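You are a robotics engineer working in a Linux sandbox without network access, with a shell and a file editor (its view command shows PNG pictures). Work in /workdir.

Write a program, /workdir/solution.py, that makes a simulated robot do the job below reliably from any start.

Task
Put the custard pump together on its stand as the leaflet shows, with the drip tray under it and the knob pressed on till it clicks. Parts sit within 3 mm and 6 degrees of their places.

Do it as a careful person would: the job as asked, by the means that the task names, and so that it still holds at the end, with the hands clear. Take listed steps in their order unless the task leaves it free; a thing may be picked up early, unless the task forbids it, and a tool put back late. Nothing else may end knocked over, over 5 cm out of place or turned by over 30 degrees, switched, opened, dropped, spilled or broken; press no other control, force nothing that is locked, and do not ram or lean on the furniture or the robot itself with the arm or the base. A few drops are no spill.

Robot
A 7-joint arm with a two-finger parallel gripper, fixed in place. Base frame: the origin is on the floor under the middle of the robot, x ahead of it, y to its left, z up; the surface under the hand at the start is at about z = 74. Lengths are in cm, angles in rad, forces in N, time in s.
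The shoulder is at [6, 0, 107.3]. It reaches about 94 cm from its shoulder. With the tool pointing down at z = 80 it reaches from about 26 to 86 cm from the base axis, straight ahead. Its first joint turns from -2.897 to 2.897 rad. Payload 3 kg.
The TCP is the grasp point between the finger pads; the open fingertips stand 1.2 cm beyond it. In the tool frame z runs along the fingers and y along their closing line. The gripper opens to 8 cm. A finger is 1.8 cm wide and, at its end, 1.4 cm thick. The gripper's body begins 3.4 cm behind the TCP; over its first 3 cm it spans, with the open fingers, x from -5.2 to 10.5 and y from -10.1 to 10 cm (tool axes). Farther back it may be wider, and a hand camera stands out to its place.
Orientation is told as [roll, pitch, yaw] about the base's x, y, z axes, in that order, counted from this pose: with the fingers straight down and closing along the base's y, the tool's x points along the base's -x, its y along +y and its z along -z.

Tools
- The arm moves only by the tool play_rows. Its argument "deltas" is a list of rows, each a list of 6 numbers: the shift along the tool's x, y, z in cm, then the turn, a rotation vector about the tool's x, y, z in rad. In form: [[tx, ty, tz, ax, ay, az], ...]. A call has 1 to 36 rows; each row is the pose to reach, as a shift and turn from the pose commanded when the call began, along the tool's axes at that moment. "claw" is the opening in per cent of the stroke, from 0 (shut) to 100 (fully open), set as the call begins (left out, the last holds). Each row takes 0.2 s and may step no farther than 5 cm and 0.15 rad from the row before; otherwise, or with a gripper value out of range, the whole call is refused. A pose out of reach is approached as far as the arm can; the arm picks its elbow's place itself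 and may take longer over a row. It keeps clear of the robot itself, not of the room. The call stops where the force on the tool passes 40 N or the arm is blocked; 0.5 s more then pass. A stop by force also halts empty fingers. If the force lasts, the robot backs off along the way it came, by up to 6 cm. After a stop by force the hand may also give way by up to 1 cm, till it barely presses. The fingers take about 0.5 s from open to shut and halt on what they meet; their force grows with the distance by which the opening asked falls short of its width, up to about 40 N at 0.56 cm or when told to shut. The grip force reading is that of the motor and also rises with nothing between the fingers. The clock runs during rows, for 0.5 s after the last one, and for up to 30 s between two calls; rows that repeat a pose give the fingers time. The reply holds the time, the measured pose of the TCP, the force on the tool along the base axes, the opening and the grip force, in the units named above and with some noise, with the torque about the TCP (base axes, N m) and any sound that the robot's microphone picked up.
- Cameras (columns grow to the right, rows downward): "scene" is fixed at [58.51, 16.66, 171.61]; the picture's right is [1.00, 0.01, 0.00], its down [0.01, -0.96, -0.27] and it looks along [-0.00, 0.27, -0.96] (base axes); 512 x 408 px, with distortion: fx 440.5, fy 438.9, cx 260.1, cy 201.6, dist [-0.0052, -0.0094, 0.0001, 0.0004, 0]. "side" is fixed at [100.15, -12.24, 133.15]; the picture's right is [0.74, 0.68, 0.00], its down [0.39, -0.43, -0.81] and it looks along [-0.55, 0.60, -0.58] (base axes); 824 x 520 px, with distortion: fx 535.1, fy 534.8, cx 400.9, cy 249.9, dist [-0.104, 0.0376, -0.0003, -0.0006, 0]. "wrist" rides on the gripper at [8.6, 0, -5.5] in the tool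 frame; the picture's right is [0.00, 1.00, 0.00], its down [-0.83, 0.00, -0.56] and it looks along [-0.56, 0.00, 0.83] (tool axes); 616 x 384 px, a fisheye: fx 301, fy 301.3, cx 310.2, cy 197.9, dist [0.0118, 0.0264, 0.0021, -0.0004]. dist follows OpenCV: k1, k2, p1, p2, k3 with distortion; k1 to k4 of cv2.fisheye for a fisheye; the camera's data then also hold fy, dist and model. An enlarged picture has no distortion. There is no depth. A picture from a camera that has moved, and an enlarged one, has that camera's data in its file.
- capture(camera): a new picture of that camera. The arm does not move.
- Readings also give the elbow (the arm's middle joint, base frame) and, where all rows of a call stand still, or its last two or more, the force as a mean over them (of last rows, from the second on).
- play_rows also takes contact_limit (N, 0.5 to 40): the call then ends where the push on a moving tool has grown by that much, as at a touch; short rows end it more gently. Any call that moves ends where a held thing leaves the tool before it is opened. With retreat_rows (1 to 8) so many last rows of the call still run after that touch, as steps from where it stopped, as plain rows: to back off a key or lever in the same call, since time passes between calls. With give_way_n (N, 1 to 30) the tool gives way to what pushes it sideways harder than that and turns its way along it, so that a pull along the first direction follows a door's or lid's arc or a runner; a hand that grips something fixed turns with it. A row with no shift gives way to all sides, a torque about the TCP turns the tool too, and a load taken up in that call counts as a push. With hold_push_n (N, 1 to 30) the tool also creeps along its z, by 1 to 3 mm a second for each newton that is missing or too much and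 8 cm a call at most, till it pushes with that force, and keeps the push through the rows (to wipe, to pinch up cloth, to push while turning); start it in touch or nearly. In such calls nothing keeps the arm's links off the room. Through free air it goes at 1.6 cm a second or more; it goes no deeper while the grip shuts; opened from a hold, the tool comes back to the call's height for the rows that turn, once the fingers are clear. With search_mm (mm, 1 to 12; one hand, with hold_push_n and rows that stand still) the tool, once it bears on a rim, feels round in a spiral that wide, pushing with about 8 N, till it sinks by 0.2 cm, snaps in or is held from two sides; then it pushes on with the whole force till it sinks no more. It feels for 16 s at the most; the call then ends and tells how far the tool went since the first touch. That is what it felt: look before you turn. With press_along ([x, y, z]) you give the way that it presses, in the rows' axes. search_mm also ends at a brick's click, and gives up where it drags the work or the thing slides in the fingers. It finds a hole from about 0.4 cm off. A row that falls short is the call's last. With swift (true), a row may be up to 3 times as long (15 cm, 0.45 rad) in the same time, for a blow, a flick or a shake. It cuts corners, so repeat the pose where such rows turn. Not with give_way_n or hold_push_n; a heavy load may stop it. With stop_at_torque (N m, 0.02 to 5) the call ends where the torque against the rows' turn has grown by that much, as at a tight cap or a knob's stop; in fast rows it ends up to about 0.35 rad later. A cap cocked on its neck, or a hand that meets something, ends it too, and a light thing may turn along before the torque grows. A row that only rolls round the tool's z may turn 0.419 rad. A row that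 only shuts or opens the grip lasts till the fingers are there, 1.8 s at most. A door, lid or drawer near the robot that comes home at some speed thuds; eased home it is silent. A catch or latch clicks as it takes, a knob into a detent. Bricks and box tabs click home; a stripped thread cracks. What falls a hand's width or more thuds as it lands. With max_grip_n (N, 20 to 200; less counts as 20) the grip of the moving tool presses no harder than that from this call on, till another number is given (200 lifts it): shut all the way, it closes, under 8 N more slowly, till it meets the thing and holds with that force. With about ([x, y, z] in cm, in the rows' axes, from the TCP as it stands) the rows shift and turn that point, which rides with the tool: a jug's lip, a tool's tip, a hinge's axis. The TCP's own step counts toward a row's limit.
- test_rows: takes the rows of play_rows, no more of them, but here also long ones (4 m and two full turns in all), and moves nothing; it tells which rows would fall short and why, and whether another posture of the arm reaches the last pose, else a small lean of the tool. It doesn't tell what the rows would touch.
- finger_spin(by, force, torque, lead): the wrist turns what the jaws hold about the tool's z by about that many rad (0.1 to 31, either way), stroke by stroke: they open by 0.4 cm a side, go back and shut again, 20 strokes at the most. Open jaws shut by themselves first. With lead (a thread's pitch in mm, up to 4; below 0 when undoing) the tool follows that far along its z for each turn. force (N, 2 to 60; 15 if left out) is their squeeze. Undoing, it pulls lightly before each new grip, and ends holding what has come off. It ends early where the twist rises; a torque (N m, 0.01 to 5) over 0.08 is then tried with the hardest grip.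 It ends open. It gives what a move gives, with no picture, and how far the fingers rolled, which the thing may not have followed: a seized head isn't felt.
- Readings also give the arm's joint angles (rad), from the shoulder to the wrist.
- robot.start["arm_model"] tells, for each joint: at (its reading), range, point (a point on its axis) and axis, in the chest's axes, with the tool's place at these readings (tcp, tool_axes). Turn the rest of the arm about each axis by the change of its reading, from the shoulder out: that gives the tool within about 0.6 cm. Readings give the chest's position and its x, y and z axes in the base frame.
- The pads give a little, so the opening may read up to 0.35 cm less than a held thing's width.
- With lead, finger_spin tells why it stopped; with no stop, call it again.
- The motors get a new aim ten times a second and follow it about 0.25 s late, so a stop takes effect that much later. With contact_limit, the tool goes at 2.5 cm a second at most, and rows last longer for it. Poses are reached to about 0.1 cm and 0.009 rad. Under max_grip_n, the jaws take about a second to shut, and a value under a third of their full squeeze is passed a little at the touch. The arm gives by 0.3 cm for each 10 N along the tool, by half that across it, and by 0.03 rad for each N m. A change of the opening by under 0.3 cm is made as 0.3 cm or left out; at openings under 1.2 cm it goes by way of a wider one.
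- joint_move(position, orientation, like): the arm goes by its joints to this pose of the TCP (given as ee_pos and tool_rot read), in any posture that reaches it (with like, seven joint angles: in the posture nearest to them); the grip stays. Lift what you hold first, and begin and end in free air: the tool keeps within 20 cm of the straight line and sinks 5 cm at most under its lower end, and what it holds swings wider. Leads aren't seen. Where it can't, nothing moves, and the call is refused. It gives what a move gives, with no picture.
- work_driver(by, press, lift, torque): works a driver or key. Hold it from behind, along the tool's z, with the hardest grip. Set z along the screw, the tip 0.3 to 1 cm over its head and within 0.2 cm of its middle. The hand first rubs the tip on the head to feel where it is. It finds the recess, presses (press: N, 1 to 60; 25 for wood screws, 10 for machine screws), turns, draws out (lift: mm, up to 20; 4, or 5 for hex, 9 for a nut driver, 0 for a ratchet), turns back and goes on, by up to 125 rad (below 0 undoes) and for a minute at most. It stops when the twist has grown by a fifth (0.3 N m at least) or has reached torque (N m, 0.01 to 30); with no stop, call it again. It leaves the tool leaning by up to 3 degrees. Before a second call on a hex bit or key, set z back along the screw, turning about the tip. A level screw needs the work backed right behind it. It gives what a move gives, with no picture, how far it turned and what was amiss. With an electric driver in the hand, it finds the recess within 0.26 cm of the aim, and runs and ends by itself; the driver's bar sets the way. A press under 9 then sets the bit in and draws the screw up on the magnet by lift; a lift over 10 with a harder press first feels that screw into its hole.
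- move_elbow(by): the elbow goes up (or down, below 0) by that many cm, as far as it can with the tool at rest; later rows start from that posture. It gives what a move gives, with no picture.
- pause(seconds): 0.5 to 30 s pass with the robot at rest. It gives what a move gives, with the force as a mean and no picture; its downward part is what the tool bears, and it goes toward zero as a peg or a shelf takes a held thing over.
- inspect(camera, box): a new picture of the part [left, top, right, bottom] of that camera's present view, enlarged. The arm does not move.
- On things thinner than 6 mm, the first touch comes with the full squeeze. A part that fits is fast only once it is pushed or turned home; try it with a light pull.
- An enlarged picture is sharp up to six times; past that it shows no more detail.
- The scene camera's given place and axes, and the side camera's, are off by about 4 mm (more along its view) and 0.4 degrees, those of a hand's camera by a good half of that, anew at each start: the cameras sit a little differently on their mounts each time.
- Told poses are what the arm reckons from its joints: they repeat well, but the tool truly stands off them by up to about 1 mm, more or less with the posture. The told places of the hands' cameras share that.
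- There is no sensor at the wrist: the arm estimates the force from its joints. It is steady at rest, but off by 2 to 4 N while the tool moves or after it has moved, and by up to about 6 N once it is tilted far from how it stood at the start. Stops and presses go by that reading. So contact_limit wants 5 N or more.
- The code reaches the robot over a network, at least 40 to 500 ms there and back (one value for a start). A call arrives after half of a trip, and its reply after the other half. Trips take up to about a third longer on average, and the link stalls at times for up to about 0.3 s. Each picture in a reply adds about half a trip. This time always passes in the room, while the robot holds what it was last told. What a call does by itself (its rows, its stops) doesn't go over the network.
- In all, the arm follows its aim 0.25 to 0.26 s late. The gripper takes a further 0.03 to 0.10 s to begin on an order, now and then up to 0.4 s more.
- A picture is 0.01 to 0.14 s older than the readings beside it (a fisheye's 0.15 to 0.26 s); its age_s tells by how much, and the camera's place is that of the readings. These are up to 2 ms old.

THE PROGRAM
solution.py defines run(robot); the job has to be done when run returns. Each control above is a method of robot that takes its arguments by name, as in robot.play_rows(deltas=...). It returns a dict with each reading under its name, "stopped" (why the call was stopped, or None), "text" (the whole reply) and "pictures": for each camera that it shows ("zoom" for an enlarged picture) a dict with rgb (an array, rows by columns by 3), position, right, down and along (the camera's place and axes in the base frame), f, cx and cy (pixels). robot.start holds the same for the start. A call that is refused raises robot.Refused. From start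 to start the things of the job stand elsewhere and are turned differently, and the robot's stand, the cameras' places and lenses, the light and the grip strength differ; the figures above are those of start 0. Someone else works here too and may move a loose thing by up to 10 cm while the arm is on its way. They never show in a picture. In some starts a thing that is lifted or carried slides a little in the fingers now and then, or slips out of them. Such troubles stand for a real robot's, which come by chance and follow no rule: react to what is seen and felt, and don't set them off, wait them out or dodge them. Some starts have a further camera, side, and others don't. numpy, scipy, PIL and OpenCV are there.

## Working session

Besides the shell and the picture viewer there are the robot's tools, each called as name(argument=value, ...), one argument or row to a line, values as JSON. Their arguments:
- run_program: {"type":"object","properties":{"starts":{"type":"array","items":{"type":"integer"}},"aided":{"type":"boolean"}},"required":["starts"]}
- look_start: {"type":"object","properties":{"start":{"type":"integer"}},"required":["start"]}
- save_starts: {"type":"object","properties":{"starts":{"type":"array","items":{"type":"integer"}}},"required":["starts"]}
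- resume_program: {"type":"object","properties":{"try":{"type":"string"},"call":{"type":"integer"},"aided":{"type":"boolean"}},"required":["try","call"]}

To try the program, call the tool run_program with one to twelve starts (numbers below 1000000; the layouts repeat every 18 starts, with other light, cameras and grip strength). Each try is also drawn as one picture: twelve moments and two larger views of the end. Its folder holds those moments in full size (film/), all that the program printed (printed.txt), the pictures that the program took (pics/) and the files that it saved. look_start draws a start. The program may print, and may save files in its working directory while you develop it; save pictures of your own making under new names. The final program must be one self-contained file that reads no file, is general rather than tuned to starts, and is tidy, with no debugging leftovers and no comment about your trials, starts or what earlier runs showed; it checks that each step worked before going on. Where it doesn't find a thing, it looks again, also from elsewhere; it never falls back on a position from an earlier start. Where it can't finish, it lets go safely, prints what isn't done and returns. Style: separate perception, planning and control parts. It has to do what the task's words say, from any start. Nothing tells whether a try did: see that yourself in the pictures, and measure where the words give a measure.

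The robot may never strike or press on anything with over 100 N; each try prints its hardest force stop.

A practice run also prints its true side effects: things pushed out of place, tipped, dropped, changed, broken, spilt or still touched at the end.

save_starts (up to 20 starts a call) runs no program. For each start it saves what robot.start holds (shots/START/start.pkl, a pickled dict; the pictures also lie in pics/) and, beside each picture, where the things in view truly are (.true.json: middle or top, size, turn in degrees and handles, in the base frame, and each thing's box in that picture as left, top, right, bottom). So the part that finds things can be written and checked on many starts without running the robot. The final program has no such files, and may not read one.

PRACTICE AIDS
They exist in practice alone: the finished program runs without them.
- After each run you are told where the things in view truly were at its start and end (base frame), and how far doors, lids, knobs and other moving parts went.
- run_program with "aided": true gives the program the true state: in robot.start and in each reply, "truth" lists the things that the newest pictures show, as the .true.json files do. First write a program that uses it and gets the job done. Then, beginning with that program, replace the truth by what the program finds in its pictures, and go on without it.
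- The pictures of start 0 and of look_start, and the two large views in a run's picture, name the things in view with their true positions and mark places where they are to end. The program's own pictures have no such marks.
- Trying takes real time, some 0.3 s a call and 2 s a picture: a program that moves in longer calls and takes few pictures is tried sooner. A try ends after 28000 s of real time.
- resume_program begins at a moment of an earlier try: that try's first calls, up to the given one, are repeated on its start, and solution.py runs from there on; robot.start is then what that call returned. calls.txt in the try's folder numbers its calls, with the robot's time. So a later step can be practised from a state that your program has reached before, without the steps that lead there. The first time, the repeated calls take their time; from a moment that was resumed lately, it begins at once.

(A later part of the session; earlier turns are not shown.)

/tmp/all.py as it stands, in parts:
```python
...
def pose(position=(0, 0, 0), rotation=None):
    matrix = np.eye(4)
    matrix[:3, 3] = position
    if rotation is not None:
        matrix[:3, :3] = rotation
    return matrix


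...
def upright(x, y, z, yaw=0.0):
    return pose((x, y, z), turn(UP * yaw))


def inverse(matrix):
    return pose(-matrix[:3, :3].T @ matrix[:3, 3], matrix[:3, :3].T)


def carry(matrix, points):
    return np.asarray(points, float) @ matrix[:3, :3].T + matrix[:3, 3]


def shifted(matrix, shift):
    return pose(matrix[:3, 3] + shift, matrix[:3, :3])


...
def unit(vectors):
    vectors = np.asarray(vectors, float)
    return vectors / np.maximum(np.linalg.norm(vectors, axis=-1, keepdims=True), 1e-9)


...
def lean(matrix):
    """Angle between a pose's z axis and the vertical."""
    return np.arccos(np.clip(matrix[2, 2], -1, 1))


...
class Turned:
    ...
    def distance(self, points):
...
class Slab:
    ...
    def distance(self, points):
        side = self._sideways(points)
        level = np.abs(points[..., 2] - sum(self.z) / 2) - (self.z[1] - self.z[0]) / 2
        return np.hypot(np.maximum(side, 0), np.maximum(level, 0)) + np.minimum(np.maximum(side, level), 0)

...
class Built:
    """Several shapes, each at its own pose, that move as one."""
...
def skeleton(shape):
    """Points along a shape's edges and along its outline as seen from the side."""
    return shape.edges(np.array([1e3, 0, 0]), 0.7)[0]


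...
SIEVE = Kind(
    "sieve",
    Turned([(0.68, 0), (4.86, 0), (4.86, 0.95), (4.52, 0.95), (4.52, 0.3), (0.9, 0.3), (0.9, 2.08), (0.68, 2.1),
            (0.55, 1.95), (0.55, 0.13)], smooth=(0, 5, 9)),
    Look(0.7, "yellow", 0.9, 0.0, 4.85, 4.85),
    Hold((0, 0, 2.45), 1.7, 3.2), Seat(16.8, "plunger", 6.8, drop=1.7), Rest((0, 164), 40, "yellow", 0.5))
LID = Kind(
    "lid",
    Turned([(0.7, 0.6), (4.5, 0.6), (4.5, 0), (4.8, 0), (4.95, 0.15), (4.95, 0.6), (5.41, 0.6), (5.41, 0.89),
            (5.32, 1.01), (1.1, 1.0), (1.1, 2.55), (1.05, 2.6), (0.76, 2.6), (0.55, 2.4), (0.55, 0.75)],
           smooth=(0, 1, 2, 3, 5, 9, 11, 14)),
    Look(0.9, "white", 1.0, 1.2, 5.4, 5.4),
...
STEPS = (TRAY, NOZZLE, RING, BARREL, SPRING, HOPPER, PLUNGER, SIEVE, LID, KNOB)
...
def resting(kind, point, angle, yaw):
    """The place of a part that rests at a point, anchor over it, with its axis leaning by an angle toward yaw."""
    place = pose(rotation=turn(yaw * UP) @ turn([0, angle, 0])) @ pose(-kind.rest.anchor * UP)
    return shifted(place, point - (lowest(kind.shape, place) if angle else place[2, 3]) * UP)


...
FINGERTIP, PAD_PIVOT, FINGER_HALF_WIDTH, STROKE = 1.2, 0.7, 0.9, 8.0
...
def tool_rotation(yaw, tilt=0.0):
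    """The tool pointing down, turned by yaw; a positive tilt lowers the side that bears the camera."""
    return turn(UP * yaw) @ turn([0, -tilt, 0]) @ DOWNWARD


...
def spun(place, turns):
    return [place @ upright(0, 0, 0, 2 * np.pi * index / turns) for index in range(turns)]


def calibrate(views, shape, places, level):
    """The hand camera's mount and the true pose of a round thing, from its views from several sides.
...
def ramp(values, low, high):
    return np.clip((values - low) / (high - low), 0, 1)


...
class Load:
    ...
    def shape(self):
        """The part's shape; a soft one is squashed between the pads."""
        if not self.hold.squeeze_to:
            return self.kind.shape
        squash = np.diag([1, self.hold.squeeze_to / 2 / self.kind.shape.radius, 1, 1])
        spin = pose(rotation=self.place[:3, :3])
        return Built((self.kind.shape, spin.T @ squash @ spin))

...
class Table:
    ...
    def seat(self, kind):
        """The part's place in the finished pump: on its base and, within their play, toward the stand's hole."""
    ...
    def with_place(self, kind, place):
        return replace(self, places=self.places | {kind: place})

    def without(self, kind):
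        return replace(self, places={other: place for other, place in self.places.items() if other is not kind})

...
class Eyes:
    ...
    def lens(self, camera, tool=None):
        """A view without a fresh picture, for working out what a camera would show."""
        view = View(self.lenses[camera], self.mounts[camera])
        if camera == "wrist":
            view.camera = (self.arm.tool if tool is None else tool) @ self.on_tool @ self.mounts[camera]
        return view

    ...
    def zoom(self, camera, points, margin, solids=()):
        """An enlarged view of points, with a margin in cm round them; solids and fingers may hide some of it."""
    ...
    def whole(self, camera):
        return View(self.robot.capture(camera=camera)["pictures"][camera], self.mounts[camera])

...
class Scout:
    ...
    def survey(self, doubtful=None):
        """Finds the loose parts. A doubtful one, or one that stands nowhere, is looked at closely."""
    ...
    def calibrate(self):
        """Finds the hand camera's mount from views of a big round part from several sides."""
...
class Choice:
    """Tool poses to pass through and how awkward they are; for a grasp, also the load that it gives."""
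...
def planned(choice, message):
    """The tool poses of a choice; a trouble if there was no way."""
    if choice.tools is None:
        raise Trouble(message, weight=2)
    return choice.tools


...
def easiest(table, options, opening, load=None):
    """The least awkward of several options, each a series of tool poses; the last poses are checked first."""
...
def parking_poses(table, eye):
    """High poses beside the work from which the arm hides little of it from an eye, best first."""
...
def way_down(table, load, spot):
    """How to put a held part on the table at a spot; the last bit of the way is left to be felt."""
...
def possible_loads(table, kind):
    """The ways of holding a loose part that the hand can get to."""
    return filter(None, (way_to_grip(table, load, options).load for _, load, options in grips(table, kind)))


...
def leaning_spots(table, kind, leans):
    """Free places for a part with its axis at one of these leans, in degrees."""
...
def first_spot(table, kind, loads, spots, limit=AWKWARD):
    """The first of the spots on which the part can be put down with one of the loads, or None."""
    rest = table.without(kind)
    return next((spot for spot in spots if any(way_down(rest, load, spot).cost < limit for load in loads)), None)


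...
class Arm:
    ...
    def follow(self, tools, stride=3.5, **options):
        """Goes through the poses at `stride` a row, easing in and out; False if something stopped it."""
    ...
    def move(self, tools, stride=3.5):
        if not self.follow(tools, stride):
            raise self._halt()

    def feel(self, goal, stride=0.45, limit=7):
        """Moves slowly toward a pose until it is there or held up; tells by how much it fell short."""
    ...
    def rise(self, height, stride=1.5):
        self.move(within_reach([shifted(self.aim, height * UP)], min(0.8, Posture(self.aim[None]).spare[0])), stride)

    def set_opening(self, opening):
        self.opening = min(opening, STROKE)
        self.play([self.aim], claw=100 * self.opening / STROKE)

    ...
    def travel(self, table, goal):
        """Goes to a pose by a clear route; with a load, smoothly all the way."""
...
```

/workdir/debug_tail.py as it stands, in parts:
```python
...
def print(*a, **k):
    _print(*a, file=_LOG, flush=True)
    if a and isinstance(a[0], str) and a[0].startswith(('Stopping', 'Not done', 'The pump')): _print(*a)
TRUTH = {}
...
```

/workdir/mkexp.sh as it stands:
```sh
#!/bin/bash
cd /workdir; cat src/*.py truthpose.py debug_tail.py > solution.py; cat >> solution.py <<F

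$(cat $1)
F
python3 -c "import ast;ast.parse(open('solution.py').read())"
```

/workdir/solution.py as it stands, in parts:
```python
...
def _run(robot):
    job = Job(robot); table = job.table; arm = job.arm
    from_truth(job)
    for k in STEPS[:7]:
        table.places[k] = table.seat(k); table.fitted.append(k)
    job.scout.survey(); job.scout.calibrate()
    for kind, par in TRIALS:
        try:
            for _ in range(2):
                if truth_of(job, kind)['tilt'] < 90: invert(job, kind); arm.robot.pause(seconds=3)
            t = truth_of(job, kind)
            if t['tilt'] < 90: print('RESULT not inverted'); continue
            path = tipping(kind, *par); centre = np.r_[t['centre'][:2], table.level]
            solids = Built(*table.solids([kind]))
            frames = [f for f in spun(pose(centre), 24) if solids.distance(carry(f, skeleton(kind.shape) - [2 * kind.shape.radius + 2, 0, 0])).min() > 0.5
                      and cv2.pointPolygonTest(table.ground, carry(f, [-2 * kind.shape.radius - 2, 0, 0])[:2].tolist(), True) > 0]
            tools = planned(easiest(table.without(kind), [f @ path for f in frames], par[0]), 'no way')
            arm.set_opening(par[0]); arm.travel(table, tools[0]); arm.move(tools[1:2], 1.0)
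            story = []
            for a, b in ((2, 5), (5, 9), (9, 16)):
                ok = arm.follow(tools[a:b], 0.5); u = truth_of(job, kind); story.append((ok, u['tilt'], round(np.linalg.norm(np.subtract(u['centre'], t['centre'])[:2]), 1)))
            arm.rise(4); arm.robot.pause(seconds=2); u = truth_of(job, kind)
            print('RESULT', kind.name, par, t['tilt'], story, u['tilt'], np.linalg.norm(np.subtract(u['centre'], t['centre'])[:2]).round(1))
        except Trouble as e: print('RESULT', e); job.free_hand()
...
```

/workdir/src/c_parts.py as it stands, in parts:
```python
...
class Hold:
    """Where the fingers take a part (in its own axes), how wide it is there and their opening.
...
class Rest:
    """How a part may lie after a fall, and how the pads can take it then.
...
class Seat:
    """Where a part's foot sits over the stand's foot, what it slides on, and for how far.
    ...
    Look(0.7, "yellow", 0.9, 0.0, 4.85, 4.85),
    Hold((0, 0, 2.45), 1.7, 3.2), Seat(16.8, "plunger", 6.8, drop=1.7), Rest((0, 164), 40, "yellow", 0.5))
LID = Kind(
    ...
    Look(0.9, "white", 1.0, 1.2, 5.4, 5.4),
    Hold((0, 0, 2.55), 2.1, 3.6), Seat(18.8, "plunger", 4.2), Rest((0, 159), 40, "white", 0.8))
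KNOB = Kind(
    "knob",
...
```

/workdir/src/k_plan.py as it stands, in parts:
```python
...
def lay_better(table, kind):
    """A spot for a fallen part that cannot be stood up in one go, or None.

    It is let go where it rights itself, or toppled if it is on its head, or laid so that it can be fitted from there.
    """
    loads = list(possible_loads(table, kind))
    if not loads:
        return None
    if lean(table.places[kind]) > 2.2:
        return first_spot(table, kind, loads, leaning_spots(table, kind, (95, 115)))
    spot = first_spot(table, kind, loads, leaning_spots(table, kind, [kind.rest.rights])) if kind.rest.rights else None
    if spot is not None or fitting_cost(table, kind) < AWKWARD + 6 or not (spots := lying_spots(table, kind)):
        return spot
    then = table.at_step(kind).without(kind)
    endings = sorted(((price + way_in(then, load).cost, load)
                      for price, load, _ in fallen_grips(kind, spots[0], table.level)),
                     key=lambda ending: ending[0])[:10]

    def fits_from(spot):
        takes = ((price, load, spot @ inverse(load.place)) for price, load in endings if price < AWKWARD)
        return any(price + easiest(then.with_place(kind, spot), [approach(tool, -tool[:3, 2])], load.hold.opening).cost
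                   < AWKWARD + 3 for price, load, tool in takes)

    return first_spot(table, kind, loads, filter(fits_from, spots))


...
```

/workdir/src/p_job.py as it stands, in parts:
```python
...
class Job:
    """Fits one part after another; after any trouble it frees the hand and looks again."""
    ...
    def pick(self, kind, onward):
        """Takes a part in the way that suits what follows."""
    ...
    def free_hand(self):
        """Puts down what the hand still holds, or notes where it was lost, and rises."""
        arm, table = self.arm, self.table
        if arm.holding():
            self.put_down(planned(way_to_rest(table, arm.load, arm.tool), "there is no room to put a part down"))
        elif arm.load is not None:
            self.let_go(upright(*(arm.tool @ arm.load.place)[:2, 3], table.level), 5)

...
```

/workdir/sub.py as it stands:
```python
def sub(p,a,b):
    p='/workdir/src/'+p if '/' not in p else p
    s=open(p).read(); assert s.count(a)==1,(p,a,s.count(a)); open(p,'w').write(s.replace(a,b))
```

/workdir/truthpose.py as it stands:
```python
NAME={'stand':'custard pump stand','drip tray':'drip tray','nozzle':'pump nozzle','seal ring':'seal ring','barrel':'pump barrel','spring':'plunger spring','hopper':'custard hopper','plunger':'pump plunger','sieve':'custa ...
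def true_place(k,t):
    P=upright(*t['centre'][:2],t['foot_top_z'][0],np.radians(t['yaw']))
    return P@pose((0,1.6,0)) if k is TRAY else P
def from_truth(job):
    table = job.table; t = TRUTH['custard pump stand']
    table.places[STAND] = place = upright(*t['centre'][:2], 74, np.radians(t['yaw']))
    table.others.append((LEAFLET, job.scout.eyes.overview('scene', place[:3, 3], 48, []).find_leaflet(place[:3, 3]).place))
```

```bash
cd /workdir; d=runs/048_start95; W=170 ./L 048 95 | sed -n '/RESULT no way/,$p' | head -40; ls $d/*.jpg | tail -5
```

```text
RESULT no way
FREE_HAND  (after #52)
RESULT no way
FREE_HAND  (after #58)
  #65 play_[1] {'claw': 37.5} t476 [44.0, 31.18, 86.05] F[0.7, 4.0, -2.6] w3.04/0 q3=-0.49 
  #66 play_[6]  t479 [37.73, 26.13, 86.07] F[1.1, 3.0, -2.2] w3.04/0 q3=-0.51 
  #71 play_[5]  t487 [35.18, 30.26, 80.64] F[-0.1, 2.0, 2.1] w3.04/0 q3=-0.05 
  #72 play_[7]  t490 [35.21, 30.29, 75.64] F[0.7, 2.7, -0.1] w3.04/0 q3=-0.10 
  #73 play_[11]  t493 [37.24, 28.25, 78.26] F[-0.9, 3.1, 1.2] w3.04/0 q3=-0.14 
  #76 play_[14]  t497 [40.47, 25.02, 82.28] F[-0.9, 4.8, -1.5] w3.04/0 q3=-0.19 
  #79 play_[20]  t503 [47.02, 18.45, 82.55] F[-1.0, 3.6, 0.7] w3.04/0 q3=-0.30 
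  #82 play_[6]  t506 [47.0, 18.44, 86.58] F[0.6, 2.7, -1.3] w3.04/0 q3=-0.28 
  #83 pause[0] {'seconds': 2} t509 [47.0, 18.45, 86.57] F[0.6, 2.7, -1.2] w3.04/0 q3=-0.28 
RESULT lid (3, 0.35, 0.6, 1.0, 1.2) 180 [(True, 160, np.float64(0.9)), (True, 180, np.float64(0.5)), (True, 180, np.float64(0.5))] 180 0.5
PICK sieve (after #87)
  #88 play_[1] {'claw': 40.0} t514 [47.0, 18.45, 86.57] F[0.6, 2.7, -1.3] w3.33/0 q3=-0.28 
  #93 play_[4]  t522 [34.31, 43.58, 83.76] F[-0.8, 3.9, -0.6] w3.33/0 q3=0.06 
   resting sieve 0.48 moved [ 0.02  0.01 -0.01] err [0.02 0.01 0.04] tilt 0.0/0
  #96 play_[5]  t526 [34.31, 43.57, 81.23] F[-0.7, 2.8, 0.7] w3.33/0 q3=0.07 
  #97 play_[11] {'contact_limit': 7} t529 [34.27, 43.59, 76.73] F[0.2, 2.2, 1.2] w3.33/0 q3=0.05 
  #98 play_[1] {'claw': 0.0} t530 [34.26, 43.59, 76.74] F[0.1, 2.3, 1.2] w1.68/29 q3=0.05 
   held sieve 0.50/0.00 slid [-0.01 -0.01 -0.06] turn [-0.02  0.45  0.  ] err [ 0.01 -0.04 -0.  ] tilt 0.5/0 nom err [-0.   -0.07 -0.06] 
  #100 play_[6]  t533 [34.3, 43.56, 80.24] F[1.4, 3.7, -2.4] w1.68/29 q3=0.06 
  #102 play_[21]  t539 [34.47, 44.13, 82.6] F[1.7, 2.2, -2.1] w1.68/30 q3=-0.18 
  #103 play_[21]  t544 [34.7, 44.73, 82.57] F[-0.5, 0.7, -3.4] w1.68/29 q3=-0.43 
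  #104 play_[15] {'contact_limit': 7} t548 [34.77, 44.77, 78.63] F[0.9, 2.2, -1.4] w1.68/29 q3=-0.40 
  #105 play_[1] {'claw': 40.0} t549 [34.78, 44.78, 78.64] F[0.9, 2.3, -1.4] w3.17/0 q3=-0.40 
  #106 play_[8]  t552 [34.71, 44.75, 85.65] F[-1.7, 3.8, -4.3] w3.17/0 q3=-0.44 
  #107 pause[0] {'seconds': 3} t555 [34.71, 44.75, 85.63] F[-1.8, 3.9, -4.2] w3.17/0 q3=-0.44 
PICK sieve (after #109)
  #110 play_[1] {'claw': 40.0} t559 [34.71, 44.75, 85.63] F[-1.6, 3.8, -4.3] w3.17/0 q3=-0.44 
  #113 play_[4]  t567 [35.2, 45.17, 83.74] F[1.3, 2.6, 0.7] w3.17/0 q3=0.06 
   resting sieve 0.01 moved [ 0.81 -0.2  -0.  ] err [5.61 7.8  0.05] tilt 0.0/0
RESULT the sieve is not as it was
FREE_HAND  (after #114)
PICK sieve (after #116)
  #117 play_[1] {'claw': 40.0} t571 [35.19, 45.17, 83.75] F[1.3, 2.8, 0.7] w3.17/0 q3=0.06 
   resting sieve 0.48 moved [-0.03  0.   -0.01] err [-0.03  0.    0.04] tilt 0.0/0
  #121 play_[5]  t577 [30.3, 37.18, 81.18] F[0.1, 2.9, 0.7] w3.17/0 q3=0.06 
  #122 play_[11] {'contact_limit': 7} t580 [30.36, 37.22, 76.69] F[1.9, 1.1, 1.9] w3.17/0 q3=0.07 
runs/048_start95/fit_124_held_sieve.jpg
runs/048_start95/fit_139_sieve.jpg
runs/048_start95/fit_144_sieve.jpg
runs/048_start95/fit_149_held_sieve.jpg
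runs/048_start95/fit_164_sieve.jpg
```

View /workdir/runs/048_start95/film.png

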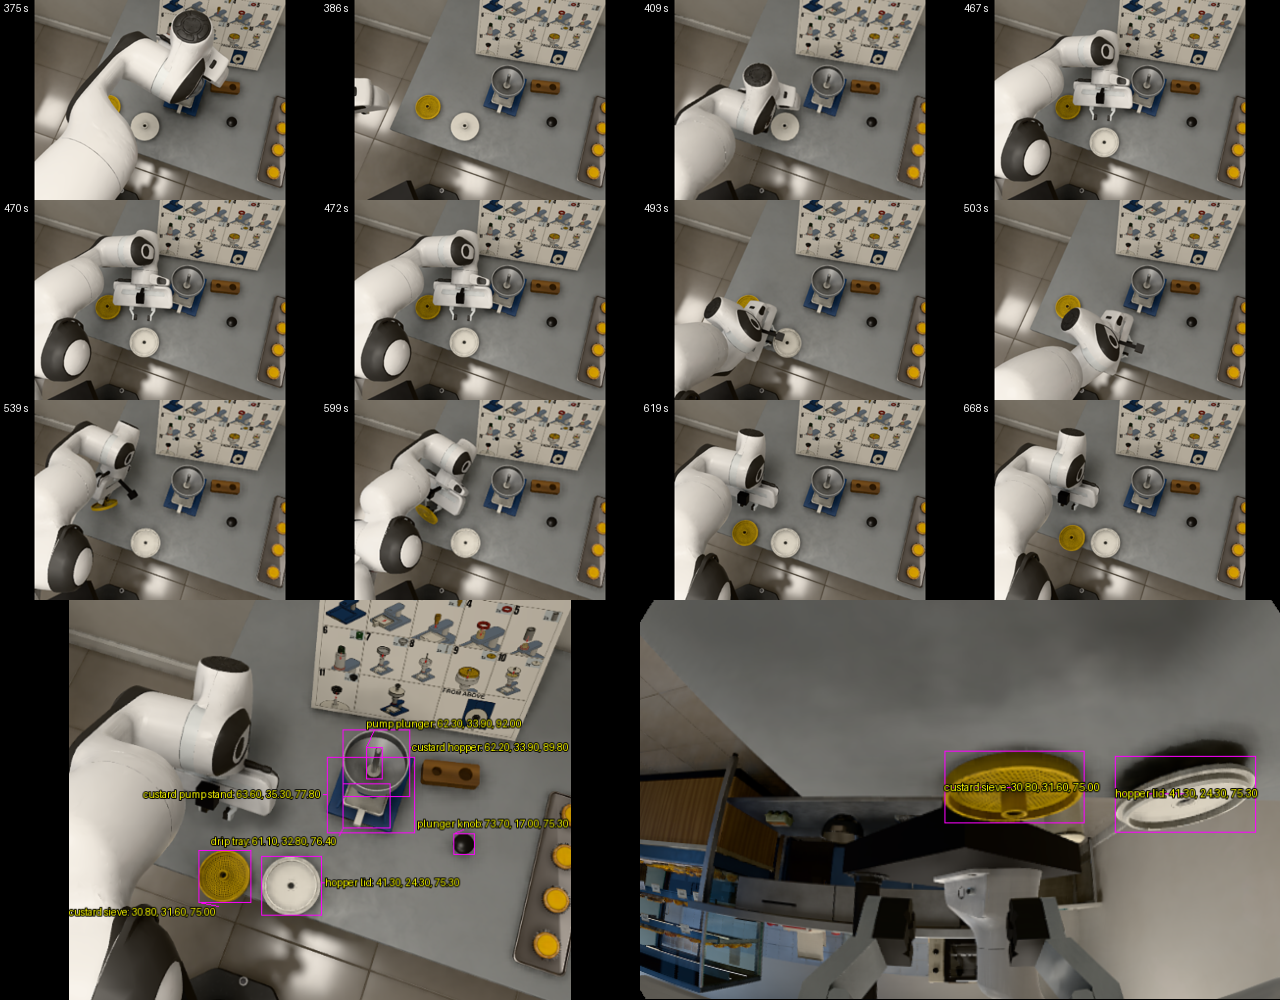

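```bash
cd /workdir; cat > exp_flip.py <<'E'
def tipping(kind, opening, t1, k, first):
    R = kind.shape.radius; h = kind.shape.height - 1.0 + 0.05
    side = np.sqrt(R * R - opening ** 2 / 4); L = np.hypot(R + side, h); e = h - 0.2
    corner = pose((-FINGER_HALF_WIDTH, 0, -FINGERTIP))
    def tool(x, z, t): return pose((x, 0, z), tool_rotation(0, -t)) @ corner
    out = [tool(side + 1.0, 5, 0), tool(side + 1.0, 0.2, 0)]
    a0 = h / L
    for a in a0 + np.r_[0, 0.03, 0.06, 0.09, 0.12, np.linspace(0.25, 1.9, 10)]:
        t = t1 * ramp(a, a0, a0 + 0.12); px = -R - 0.2 - first * ramp(a, a0, a0 + 0.12) - k * min(a - a0, 1.0)
        b = max(np.pi / 2 - t, a)
        out.append(tool(px + L * np.cos(a) - e * np.cos(b), L * np.sin(a) - e * np.sin(b), t))
    return np.array(out)
def truth_of(job, kind):
    TRUTH.pop(NAME[kind.name], None)
    for c in ('scene', 'wrist', 'side'):
        if NAME[kind.name] not in TRUTH and c in job.scout.eyes.lenses: job.scout.eyes.whole(c)
    if NAME[kind.name] not in TRUTH:
        job.arm.travel(job.table, parking_poses(job.table, job.scout.eyes.lens('scene').eye)[0]); job.scout.eyes.whole('scene')
    t = TRUTH[NAME[kind.name]]
    job.table.places[kind] = resting(kind, np.r_[t['centre'][:2], job.table.level], np.pi * (t['tilt'] > 90), 0)
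    return t
def invert(job, kind):
    arm, table = job.arm, job.table
    loads = list(possible_loads(table, kind))
    spot = first_spot(table, kind, loads, leaning_spots(table.with_place(kind, upright(*AT[kind.name], 74)), kind, (114,)), 40)
    job.pick(kind, lambda rest, load: way_down(rest, load, spot))
    tools = planned(way_down(table, arm.load, spot), 'x')
    arm.travel(table, tools[0]); arm.feel(tools[-1], 0.3); arm.load = None; arm.set_opening(5)
    arm.move([shifted(arm.aim, -8 * unit(arm.aim[:3, 2] * [1, 1, 0]))], 1.0); arm.rise(8)
def _run(robot):
    job = Job(robot); table = job.table; arm = job.arm
    from_truth(job)
    for k in STEPS[:7]:
        table.places[k] = table.seat(k); table.fitted.append(k)
    job.scout.survey(); job.scout.calibrate()
    table.ground = cv2.convexHull(np.vstack([table.ground, np.float32([[62, 4], [77, 8]])]))[:, 0]
    for kind, par in TRIALS:
        try:
            for _ in range(2):
                if truth_of(job, kind)['tilt'] < 90: invert(job, kind); arm.robot.pause(seconds=2)
            t = truth_of(job, kind)
            if t['tilt'] < 90: print('RESULT not inverted'); continue
            path = tipping(kind, *par[1:]); centre = np.r_[t['centre'][:2], table.level]
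            solids = Built(*table.solids([kind]))
            frames = [f for f in spun(pose(centre), 24) if solids.distance(carry(f, skeleton(kind.shape) - [2 * kind.shape.radius + 2, 0, 0])).min() > 0.5
                      and cv2.pointPolygonTest(table.ground, carry(f, [-2 * kind.shape.radius - 2, 0, 0])[:2].tolist(), True) > 0]
            tools = planned(easiest(replace(table.without(kind), level=table.level - 0.15), [f @ path for f in frames], par[1]), 'no way')
            arm.set_opening(par[1]); arm.travel(table, tools[0]); arm.move(tools[1:2], 1.0)
            ok = arm.follow(tools[2:], par[0])
            arm.rise(4); arm.robot.pause(seconds=2); u = truth_of(job, kind)
            print('RESULT', kind.name, par, t['centre'], t['tilt'], ok, u['tilt'], np.linalg.norm(np.subtract(u['centre'], t['centre'])[:2]).round(1))
        except Trouble as e: print('RESULT', e); job.free_hand()
AT = {'lid': (58, 17), 'sieve': (44, 36)}
TRIALS = [(k, p) for k in (LID, SIEVE) for p in ((1.0, 3, 0.8, 1.0, 0.8), (1.0, 3, 0.6, 2.0, 0.8), (1.0, 3, 0.45, 2.0, 0.8))]
E
./mkexp.sh exp_flip.py
```

```text
(no output)
```

resume_program(
  try="042_start95",
  call=203,
  aided=true,
)

```text
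start 95: the program ran to its end; ended at 432 s after 37 calls; force stops 0; side effects: none; picture: runs/049_start95/film.png
truly, at the start (base frame, cm): custard pump stand middle [63.6, 35.3, 77.8], turned -45.0 degrees; drip tray middle [62.8, 8.4, 74.9], turned 40.0 degrees; pump nozzle middle [70.2, 24.5, 76.4], turned -136.0 degrees; seal ring middle [76.5, 8.9, 74.4], turned 7.0 degrees; pump barrel middle [68.5, 13.9, 76.6], turned -47.0 degrees; plunger spring middle [54.6, 19.4, 75.3], turned -117.0 degrees; custard hopper middle [52.5, 51.3, 77.6], turned 114.0 degrees; pump plunger middle [81.0, 28.8, 80.1], turned -33.0 degrees; custard sieve middle [34.0, 43.3, 75.0], turned 7.0 degrees; hopper lid middle [43.7, 30.1, 75.3], turned -73.0 degrees; plunger knob middle [73.7, 17.0, 75.3], turned -72.0 degrees
truly, at the end (base frame, cm): custard pump stand middle [63.6, 35.3, 77.8], turned -45.0 degrees; drip tray middle [61.1, 32.8, 76.4], turned -45.0 degrees; seal ring middle [62.3, 33.9, 82.0], turned 21.0 degrees; pump barrel middle [62.2, 34.0, 85.0], turned -31.0 degrees; custard hopper middle [62.2, 33.9, 89.8], turned 99.0 degrees; pump plunger middle [62.3, 33.9, 92.0], turned -31.0 degrees; custard sieve middle [34.0, 43.3, 75.0], turned 7.0 degrees; hopper lid middle [43.7, 30.1, 75.3], turned -73.0 degrees; plunger knob middle [73.7, 17.0, 75.3], turned -72.0 degrees
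TypeError: 'NoneType' object is not subscriptable
```

```bash
cd /workdir; d=$(ls -d runs/* | tail -1); echo $d; grep -a "RESULT\|Error" $d/log.txt | cut -c1-200
```

```text
runs/049_start95
TypeError: 'NoneType' object is not subscriptable
```

```bash
cd /workdir; python3 - <<'E'
s=open('exp_flip.py').read()
a=s.index('def invert'); b=s.index('def _run')
s=s[:a]+'''def invert(job, kind):
    arm, table = job.arm, job.table
    job.pick(kind, lambda rest, load: Choice(60 * (1 + inverse(load.place)[2, 0] * -1)))
    at = np.r_[AT[kind.name], 85.3]
    tools = planned(easiest(table, [[pose(at, tool_rotation(y, 1.24))] for y in np.arange(24) * np.pi / 12], 4, arm.load), 'x')
    print('lean', np.degrees(lean(tools[0] @ arm.load.place)))
    arm.travel(table, tools[0]); arm.load = None; arm.set_opening(5); arm.robot.pause(seconds=1); arm.rise(8)
'''+s[b:]
open('exp_flip.py','w').write(s)
E
./mkexp.sh exp_flip.py
```

```text
(no output)
```

resume_program(
  try="042_start95",
  call=203,
  aided=true,
)

```text
start 95: the program ran to its end; ended at 746 s after 189 calls; force stops 0; side effects: none; picture: runs/050_start95/film.png
truly, at the start (base frame, cm): custard pump stand middle [63.6, 35.3, 77.8], turned -45.0 degrees; drip tray middle [62.8, 8.4, 74.9], turned 40.0 degrees; pump nozzle middle [70.2, 24.5, 76.4], turned -136.0 degrees; seal ring middle [76.5, 8.9, 74.4], turned 7.0 degrees; pump barrel middle [68.5, 13.9, 76.6], turned -47.0 degrees; plunger spring middle [54.6, 19.4, 75.3], turned -117.0 degrees; custard hopper middle [52.5, 51.3, 77.6], turned 114.0 degrees; pump plunger middle [81.0, 28.8, 80.1], turned -33.0 degrees; custard sieve middle [34.0, 43.3, 75.0], turned 7.0 degrees; hopper lid middle [43.7, 30.1, 75.3],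 turned -73.0 degrees; plunger knob middle [73.7, 17.0, 75.3], turned -72.0 degrees
truly, at the end (base frame, cm): custard pump stand middle [63.6, 35.3, 77.8], turned -45.0 degrees; drip tray middle [61.1, 32.8, 76.4], turned -45.0 degrees; pump nozzle middle [62.3, 33.9, 81.4], turned -90.0 degrees; seal ring middle [62.3, 33.9, 82.0], turned 21.0 degrees; pump barrel middle [62.2, 34.0, 85.0], turned -31.0 degrees; custard hopper middle [62.2, 34.0, 89.8], turned 92.0 degrees; pump plunger middle [62.3, 33.9, 92.0], turned -31.0 degrees; custard sieve middle [36.3, 24.4, 75.0], turned -171.0 degrees; hopper lid middle [59.5, 19.9, 75.3], turned 178.0 degrees; plunger knob middle [73.7, 17.0, 75.3], turned -72.0 degrees; pump parts holder middle [78.6, 30.3, 75.1], turned -33.0 degrees
```

```bash
cd /workdir; d=$(ls -d runs/* | tail -1); echo $d; grep -a "RESULT\|Error\|^lean" $d/log.txt | cut -c1-200
```

```text
runs/050_start95
lean 119.23278402951907
RESULT lid (1.0, 3, 0.8, 1.0, 0.8) [62.8, 17.0, 75.3] 180 True 180 4.4
RESULT no way
RESULT no way
lean 119.0603233697191
lean 119.06062978710308
RESULT not inverted
lean 118.9468072469144
lean 119.34700551939582
RESULT not inverted
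lean 119.34720037068263
RESULT sieve (1.0, 3, 0.45, 2.0, 0.8) [43.6, 34.2, 90.9] 104 True 0 12.2
```

```bash
cd /workdir; W=170 ./L 050 95 | sed -n '/^lean/,/RESULT/p' | head -14; head -3 runs/050_start95/calls.txt; grep -n "pause" runs/050_start95/calls.txt | head
```

```text
lean 119.23278402951907
  #46 play_[19]  t458 [44.1, 21.02, 87.78] F[-0.5, 2.7, -2.3] w2.01/29 q3=0.09 
  #47 play_[19]  t462 [57.99, 17.01, 85.34] F[1.6, 1.9, -0.9] w2.01/29 q3=0.22 
  #48 play_[1] {'claw': 62.5} t464 [57.99, 17.01, 85.34] F[2.5, 1.7, -0.5] w5.02/0 q3=0.23 
  #49 pause[0] {'seconds': 1} t465 [57.99, 17.01, 85.34] F[2.5, 1.8, -0.5] w5.02/0 q3=0.23 
  #50 play_[9]  t468 [57.96, 17.02, 93.4] F[1.8, 3.2, -4.0] w5.02/0 q3=0.22 
  #51 pause[0] {'seconds': 2} t471 [57.96, 17.03, 93.38] F[1.8, 3.2, -3.9] w5.02/0 q3=0.22 
  #54 play_[1] {'claw': 37.5} t473 [57.96, 17.03, 93.38] F[1.6, 3.2, -3.9] w3.04/0 q3=0.22 
  #59 play_[7]  t484 [67.92, 12.01, 80.14] F[-0.9, 3.3, 3.0] w3.04/0 q3=-0.01 
  #60 play_[6]  t487 [67.91, 12.01, 75.34] F[-0.3, 1.7, 2.3] w3.04/0 q3=-0.01 
  #61 play_[29]  t493 [55.65, 24.24, 82.33] F[2.6, -0.7, 2.1] w3.04/0 q3=0.39 
  #62 play_[6]  t495 [55.64, 24.25, 86.31] F[2.6, 2.4, -2.7] w3.04/0 q3=0.42 
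  #63 pause[0] {'seconds': 2} t498 [55.64, 24.26, 86.3] F[2.7, 2.2, -2.6] w3.04/0 q3=0.42 
RESULT lid (1.0, 3, 0.8, 1.0, 0.8) [62.8, 17.0, 75.3] 180 True 180 4.4
1 0.2 s capture
2 2.0 s inspect
3 3.4 s capture
204:204 376.5 s pause
256:256 465.4 s pause
258:258 470.9 s pause
270:270 498.2 s pause
295:295 538.6 s pause
297:297 544.0 s pause
314:314 579.7 s pause
316:316 585.1 s pause
335:335 624.9 s pause
337:337 630.4 s pause
```

```bash
cd /workdir; python3 - <<'E'
s=open('exp_flip.py').read()
s=s[:s.index('def truth_of')]+'''def _run(robot):
    job = Job(robot); arm = job.arm; kind = LID
    path = tipping(kind, 3, 0.8, 1.0, 0.8); frame = arm.tool @ inverse(path[1]); tools = frame @ path
    ims = []
    for i in range(2, 14):
        arm.follow(tools[i:i+1], 0.6)
        v = job.scout.eyes.zoom('wrist', [carry(arm.tool, [0, 0, 0.5])], 4.0); t = TRUTH[NAME[kind.name]]
        print('RESULT', i, t['tilt'], carry(inverse(frame), t['centre']).round(1), carry(path[i], [0.9, 0, 1.2]).round(1))
        ims.append(cv2.resize(v.rgb[:, :, ::-1], (300, 300)))
    cv2.imwrite('steps.png', np.vstack([np.hstack(ims[i:i+4]) for i in (0, 4, 8)]))
'''
open('exp_flip2.py','w').write(s)
E
./mkexp.sh exp_flip2.py
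```

```text
(no output)
```

resume_program(
  try="050_start95",
  call=267,
  aided=true,
)

```text
start 95: the program ran to its end; ended at 516 s after 28 calls; force stops 0; side effects: none; picture: runs/051_start95/film.png
truly, at the start (base frame, cm): custard pump stand middle [63.6, 35.3, 77.8], turned -45.0 degrees; drip tray middle [62.8, 8.4, 74.9], turned 40.0 degrees; pump nozzle middle [70.2, 24.5, 76.4], turned -136.0 degrees; seal ring middle [76.5, 8.9, 74.4], turned 7.0 degrees; pump barrel middle [68.5, 13.9, 76.6], turned -47.0 degrees; plunger spring middle [54.6, 19.4, 75.3], turned -117.0 degrees; custard hopper middle [52.5, 51.3, 77.6], turned 114.0 degrees; pump plunger middle [81.0, 28.8, 80.1], turned -33.0 degrees; custard sieve middle [34.0, 43.3, 75.0], turned 7.0 degrees; hopper lid middle [43.7, 30.1, 75.3], turned -73.0 degrees; plunger knob middle [73.7, 17.0, 75.3], turned -72.0 degrees
truly, at the end (base frame, cm): custard pump stand middle [63.6, 35.3, 77.8], turned -45.0 degrees; drip tray middle [61.1, 32.8, 76.4], turned -45.0 degrees; seal ring middle [62.3, 33.9, 82.0], turned 21.0 degrees; pump barrel middle [62.2, 34.0, 85.0], turned -31.0 degrees; custard hopper middle [62.2, 33.9, 89.8], turned 99.0 degrees; pump plunger middle [62.3, 33.9, 92.0], turned -31.0 degrees; custard sieve middle [34.0, 43.3, 75.0], turned 7.0 degrees; hopper lid middle [61.2, 18.8, 75.3], turned 164.0 degrees; plunger knob middle [73.7, 17.0, 75.3], turned -72.0 degrees; pump parts holder middle [78.6, 30.3, 75.1], turned -33.0 degrees; tartlet middle [83.3, 0.6, 75.5], turned -175.0 degrees; tartlet middle [77.4, -5.4, 75.5], turned 135.0 degrees; narrow tray middle [86.3, 3.5, 74.4], turned -45.0 degrees; tartlet middle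 [89.2, 6.5, 75.5], turned -125.0 degrees; tartlet middle [95.2, 12.4, 75.5], turned -75.0 degrees; custard pump leaflet middle [83.2, 51.1, 87.3], turned -37.0 degrees
truly, parts that move: pink tart box inner wall turns from 90 (shut) to 0 (open) degrees: -0 at the start, -0 to -0 on the way, -0 at the end
```

```bash
cd /workdir; d=$(ls -d runs/* | tail -1); echo $d; grep -a "RESULT\|Error\|^lean" $d/log.txt | cut -c1-200; cp $d/steps.png /tmp/m.png
```

```text
runs/051_start95
RESULT 2 180 [-0.2 -0.1  1.3] [5.  0.  0.2]
RESULT 3 180 [-0.5  0.1  1.3] [4.4 0.  0.5]
RESULT 4 180 [-0.5  0.1  1.3] [3.9 0.  0.9]
RESULT 5 179 [-1.6  0.1  1.3] [3.3 0.  1.4]
RESULT 6 176 [-2.1  0.1  1.4] [2.8 0.  1.9]
RESULT 7 163 [-2.5  0.1  1.5] [2.2 0.  3.2]
RESULT 8 178 [-2.5  0.1  1.3] [1.1 0.  4.9]
RESULT 9 180 [-2.5  0.1  1.3] [-0.4  0.   6.5]
RESULT 10 180 [-2.5  0.1  1.3] [-1.8  0.   7.6]
RESULT 11 180 [-2.5  0.1  1.3] [-3.5  0.   8.4]
RESULT 12 180 [-2.5  0.1  1.3] [-5.1  0.   9. ]
RESULT 13 180 [-2.5  0.1  1.3] [-6.8  0.   9.3]
```

View /tmp/m.png

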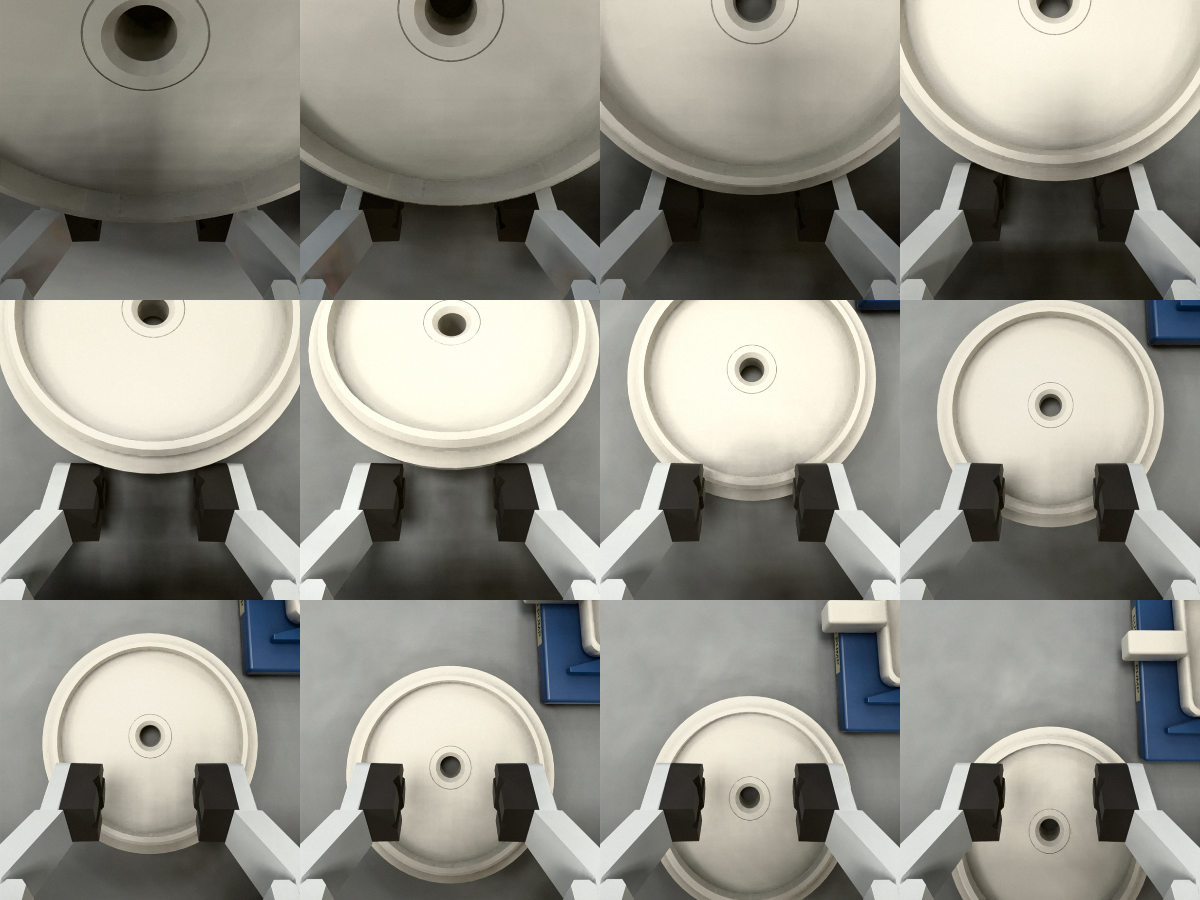

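```bash
cd /workdir; cp -r src src_before_flip; python3 - <<'E'
from sub import sub
sub('c_parts.py','Rest((0, 164), 40, "yellow", 0.5))','Rest((0, 180), 40, "yellow", 0.5))')
sub('c_parts.py','''Seat(18.8, "plunger", 4.2), Rest((0, 159), 40, "white", 0.8))''','''Seat(18.8, "plunger", 4.2),
    Rest((0, 180), 78, "white", 0.8, tuple(Hold((0, side, -0.63), 0.42, 2.0) for side in (-4.72, 4.72))))''')
sub('k_plan.py','''    if lean(table.places[kind]) > 2.2:
        return first_spot(table, kind, loads, leaning_spots(table, kind, (95, 115)))
    spot = first_spot(table, kind, loads, leaning_spots(table, kind, [kind.rest.rights])) if kind.rest.rights else None
''','''    spot = first_spot(table, kind, loads, leaning_spots(table, kind, [kind.rest.rights])) if kind.rest.rights else None
    if spot is None and lean(table.places[kind]) > 2.2:
        return first_spot(table, kind, loads, leaning_spots(table, kind, (95, 115)))
''')
E
cat > exp_flip3.py <<'E'
def _run(robot):
    job = Job(robot); table = job.table; arm = job.arm; kind = LID
    arm.rise(12)
    from_truth(job)
    for k in STEPS[:7]:
        table.places[k] = table.seat(k); table.fitted.append(k)
    table.places[LID] = upright(62, 17, 74)
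    job.scout.survey(); job.scout.calibrate(); job.scout.survey(LID)
    loads = list(possible_loads(table, kind)); print('RESULT loads', [(round(np.degrees(np.arcsin(l.place[0, 2]))), round(l.place[2, 3], 1)) for l in loads])
    t0 = time.process_time(); spot = lay_better(table, kind); print('RESULT', spot[:3, 3], np.degrees(lean(spot)), time.process_time() - t0)
    def tell(s):
        job.scout.eyes.whole('wrist'); t = TRUTH[NAME[kind.name]]; print('RESULT', s, t['centre'], t['tilt'], arm.width)
    job.pick(kind, lambda rest, load: way_down(rest, load, spot)); tell('picked')
    tools = planned(way_down(table, arm.load, spot), 'x')
    arm.travel(table, tools[0]); tell('over'); arm.feel(tools[-1], 0.3); tell('down'); arm.load = None; arm.set_opening(2); tell('open')
    for _ in range(3):
        arm.move([shifted(arm.aim, -3 * arm.aim[:3, 2])], 1.0); tell('back')
    arm.rise(8); tell('end')
E
./mkexp.sh exp_flip3.py
```

```text
(no output)
```

resume_program(
  try="050_start95",
  call=267,
  aided=true,
)

```text
start 95: the program ran to its end; ended at 622 s after 60 calls; force stops 0; side effects: none; picture: runs/052_start95/film.png
truly, at the start (base frame, cm): custard pump stand middle [63.6, 35.3, 77.8], turned -45.0 degrees; drip tray middle [62.8, 8.4, 74.9], turned 40.0 degrees; pump nozzle middle [70.2, 24.5, 76.4], turned -136.0 degrees; seal ring middle [76.5, 8.9, 74.4], turned 7.0 degrees; pump barrel middle [68.5, 13.9, 76.6], turned -47.0 degrees; plunger spring middle [54.6, 19.4, 75.3], turned -117.0 degrees; custard hopper middle [52.5, 51.3, 77.6], turned 114.0 degrees; pump plunger middle [81.0, 28.8, 80.1], turned -33.0 degrees; custard sieve middle [34.0, 43.3, 75.0], turned 7.0 degrees; hopper lid middle [43.7, 30.1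, 75.3], turned -73.0 degrees; plunger knob middle [73.7, 17.0, 75.3], turned -72.0 degrees
truly, at the end (base frame, cm): 
truly, parts that move: pink tart box inner wall turns from 90 (shut) to 0 (open) degrees: -0 at the start, -0 to -0 on the way, -0 at the end
<run_path>.Trouble: the fingers did not close on the lid
```

```bash
cd /workdir; d=$(ls -d runs/* | tail -1); echo $d; grep -a "RESULT\|Error\|^lean\|fallen\|held\|Trouble" $d/log.txt | cut -c1-300
```

```text
runs/052_start95
   fallen lid 0.50 lead [62.8 17.  74. ] err [-0.   -0.03  0.02] tilt 179.9/180 cpu 12
RESULT loads [(0, np.float64(0.8)), (0, np.float64(1.2)), (0, np.float64(0.8)), (0, np.float64(1.2)), (0, np.float64(0.8)), (0, np.float64(1.2)), (0, np.float64(0.8)), (0, np.float64(1.2)), (10, np.float64(0.9)), (10, np.float64(1.3)), (10, np.float64(0.9)), (10, np.float64(1.3)), (10, np.float64(0.
RESULT [61.2  12.53 79.17] 78.0 3.2563304939999966
    raise Trouble(f"the fingers did not {'close on' if reached else 'get down to'} the {kind.name}")
<run_path>.Trouble: the fingers did not close on the lid
```

```bash
cd /workdir; W=170 ./L 052 95 | sed -n '/^PICK/,$p' | head -14; tail -4 runs/052_start95/calls.txt
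```

```text
PICK lid (after #44)
  #45 play_[1] {'claw': 25.0} t600 [62.82, 16.99, 85.01] F[-1.6, 0.7, 1.0] w2.01/0 q3=0.03 
  #49 play_[4]  t609 [70.0, 15.33, 82.59] F[0.3, 1.4, -0.6] w2.01/0 q3=-0.03 
   resting lid 0.41 moved [ 0.03  0.02 -0.  ] err [ 0.03 -0.02  0.02] tilt 179.9/180
  #52 play_[5]  t614 [68.9, 16.72, 80.91] F[2.9, 1.4, 0.7] w2.01/0 q3=-0.02 
  #53 play_[11] {'contact_limit': 7} t617 [66.84, 19.39, 77.95] F[1.5, 1.6, 0.2] w2.01/0 q3=0.00 
  #54 play_[1] {'claw': 0.0} t618 [66.84, 19.4, 77.95] F[1.8, 1.5, 0.4] w0.00/22 q3=0.00 
  #55 play_[1] {'claw': 25.0} t619 [66.84, 19.4, 77.95] F[1.8, 1.5, 0.2] w2.01/0 q3=0.00 
  #56 play_[8]  t622 [70.01, 15.21, 82.6] F[1.6, 2.5, -1.1] w2.01/0 q3=-0.02 
Traceback (most recent call last):
<run_path>.Trouble: the fingers did not close on the lid

real time 104 cpu 40
324 616.7 s play_rows
325 618.1 s play_rows
326 619.3 s play_rows
327 621.8 s play_rows
```

```bash
cd /workdir; sed -i 's/Hold((0, side, -0.63)/Hold((0, side, -0.27)/' src/c_parts.py; ./mkexp.sh exp_flip3.py
```

```text
(no output)
```

resume_program(
  try="050_start95",
  call=267,
  aided=true,
)

```text
start 95: the program ran to its end; ended at 645 s after 76 calls; force stops 0; side effects: none; picture: runs/053_start95/film.png
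truly, at the start (base frame, cm): custard pump stand middle [63.6, 35.3, 77.8], turned -45.0 degrees; drip tray middle [62.8, 8.4, 74.9], turned 40.0 degrees; pump nozzle middle [70.2, 24.5, 76.4], turned -136.0 degrees; seal ring middle [76.5, 8.9, 74.4], turned 7.0 degrees; pump barrel middle [68.5, 13.9, 76.6], turned -47.0 degrees; plunger spring middle [54.6, 19.4, 75.3], turned -117.0 degrees; custard hopper middle [52.5, 51.3, 77.6], turned 114.0 degrees; pump plunger middle [81.0, 28.8, 80.1], turned -33.0 degrees; custard sieve middle [34.0, 43.3, 75.0], turned 7.0 degrees; hopper lid middle [43.7, 30.1, 75.3], turned -73.0 degrees; plunger knob middle [73.7, 17.0, 75.3], turned -72.0 degrees
truly, at the end (base frame, cm): custard pump stand middle [63.6, 35.3, 77.8], turned -45.0 degrees; drip tray middle [61.1, 32.8, 76.4], turned -45.0 degrees; pump nozzle middle [62.3, 33.9, 81.4], turned -90.0 degrees; seal ring middle [62.3, 33.9, 82.0], turned 21.0 degrees; pump barrel middle [62.2, 34.0, 85.0], turned -31.0 degrees; custard hopper middle [62.2, 33.9, 89.8], turned 99.0 degrees; pump plunger middle [62.3, 33.9, 92.0], turned -31.0 degrees; custard sieve middle [34.0, 43.3, 75.0], turned 7.0 degrees; hopper lid middle [61.9, 9.3, 75.3], turned 65.0 degrees; plunger knob middle [73.7, 17.0, 75.3], turned -72.0 degrees; tartlet middle [83.3, 0.6, 75.5], turned -175.0 degrees; narrow tray middle [86.3, 3.5, 74.4], turned -45.0 degrees; tartlet middle [89.2, 6.5, 75.5], turned -125.0 degrees; pump parts holder middle [78.6, 30.3, 75.1], turned -33.0 degrees; tartlet middle [95.2, 12.4, 75.5], turned -75.0 degrees
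truly, parts that move: pink tart box inner wall turns from 90 (shut) to 0 (open) degrees: -0 at the start, -0 to -0 on the way, -0 at the end
```

```bash
cd /workdir; W=170 ./L 053 95 | sed -n '/^PICK/,$p' | head -34
```

```text
PICK lid (after #43)
  #44 play_[1] {'claw': 25.0} t596 [62.77, 17.15, 84.99] F[-0.4, 3.1, 1.1] w2.01/0 q3=0.02 
  #48 play_[4]  t604 [68.72, 12.48, 82.29] F[1.3, 0.9, 3.2] w2.01/0 q3=0.01 
   resting lid 0.41 moved [ 0.02 -0.02 -0.01] err [ 0.02 -0.06  0.01] tilt 179.9/180
  #51 play_[5]  t610 [68.16, 14.03, 80.65] F[2.0, -0.5, 1.4] w2.01/0 q3=0.02 
  #52 play_[11] {'contact_limit': 7} t612 [67.54, 17.2, 77.66] F[2.5, 1.1, 1.5] w2.01/0 q3=0.05 
  #53 play_[1] {'claw': 0.0} t614 [67.54, 17.2, 77.64] F[2.6, 1.1, 1.4] w0.20/29 q3=0.05 
   held lid 0.14/0.00 slid [-0.06 -0.03 -0.04] turn [ 0.11 -0.17 -0.02] err [-0.12  0.64 -0.53] tilt 179.8/173 nom err [-0.1   0.72 -0.51] 
  #55 play_[6]  t617 [67.54, 17.2, 81.15] F[1.5, 2.2, -1.4] w0.20/29 q3=0.05 
RESULT picked [62.9, 16.2, 79.3] 173 0.2
  #58 play_[18]  t624 [62.77, 14.03, 85.83] F[2.2, 1.1, 0.8] w0.20/28 q3=0.18 
  #59 play_[18]  t629 [57.43, 10.86, 85.76] F[2.0, 1.7, 0.7] w0.20/29 q3=0.35 
RESULT over [61.6, 13.0, 83.9] 84 0.2
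  #61 play_[14] {'contact_limit': 7} t633 [57.44, 10.87, 82.06] F[1.6, 0.2, 2.6] w0.20/29 q3=0.35 
RESULT down [61.6, 13.0, 80.2] 84 0.2
  #63 play_[1] {'claw': 25.0} t635 [57.44, 10.86, 82.07] F[1.6, 0.1, 3.1] w2.01/0 q3=0.35 
RESULT open [62.3, 13.1, 79.4] 86 2.01
  #65 play_[4]  t637 [58.59, 8.52, 83.52] F[0.9, 2.8, -0.3] w2.01/0 q3=0.33 
RESULT back [62.0, 11.8, 79.2] 71 2.01
  #67 play_[4]  t639 [59.69, 6.18, 85.05] F[2.6, 2.6, 0.4] w2.01/0 q3=0.32 
RESULT back [61.9, 9.3, 75.3] 0 2.01
  #69 play_[4]  t641 [60.83, 3.76, 86.42] F[-0.6, 4.6, 0.7] w2.01/0 q3=0.30 
RESULT back [61.9, 9.3, 75.3] 0 2.01
  #71 play_[9]  t644 [60.76, 3.8, 94.46] F[2.3, 2.1, -0.8] w2.01/0 q3=0.33 
RESULT end [61.9, 9.3, 75.3] 0 2.01
real time 127 cpu 40
```

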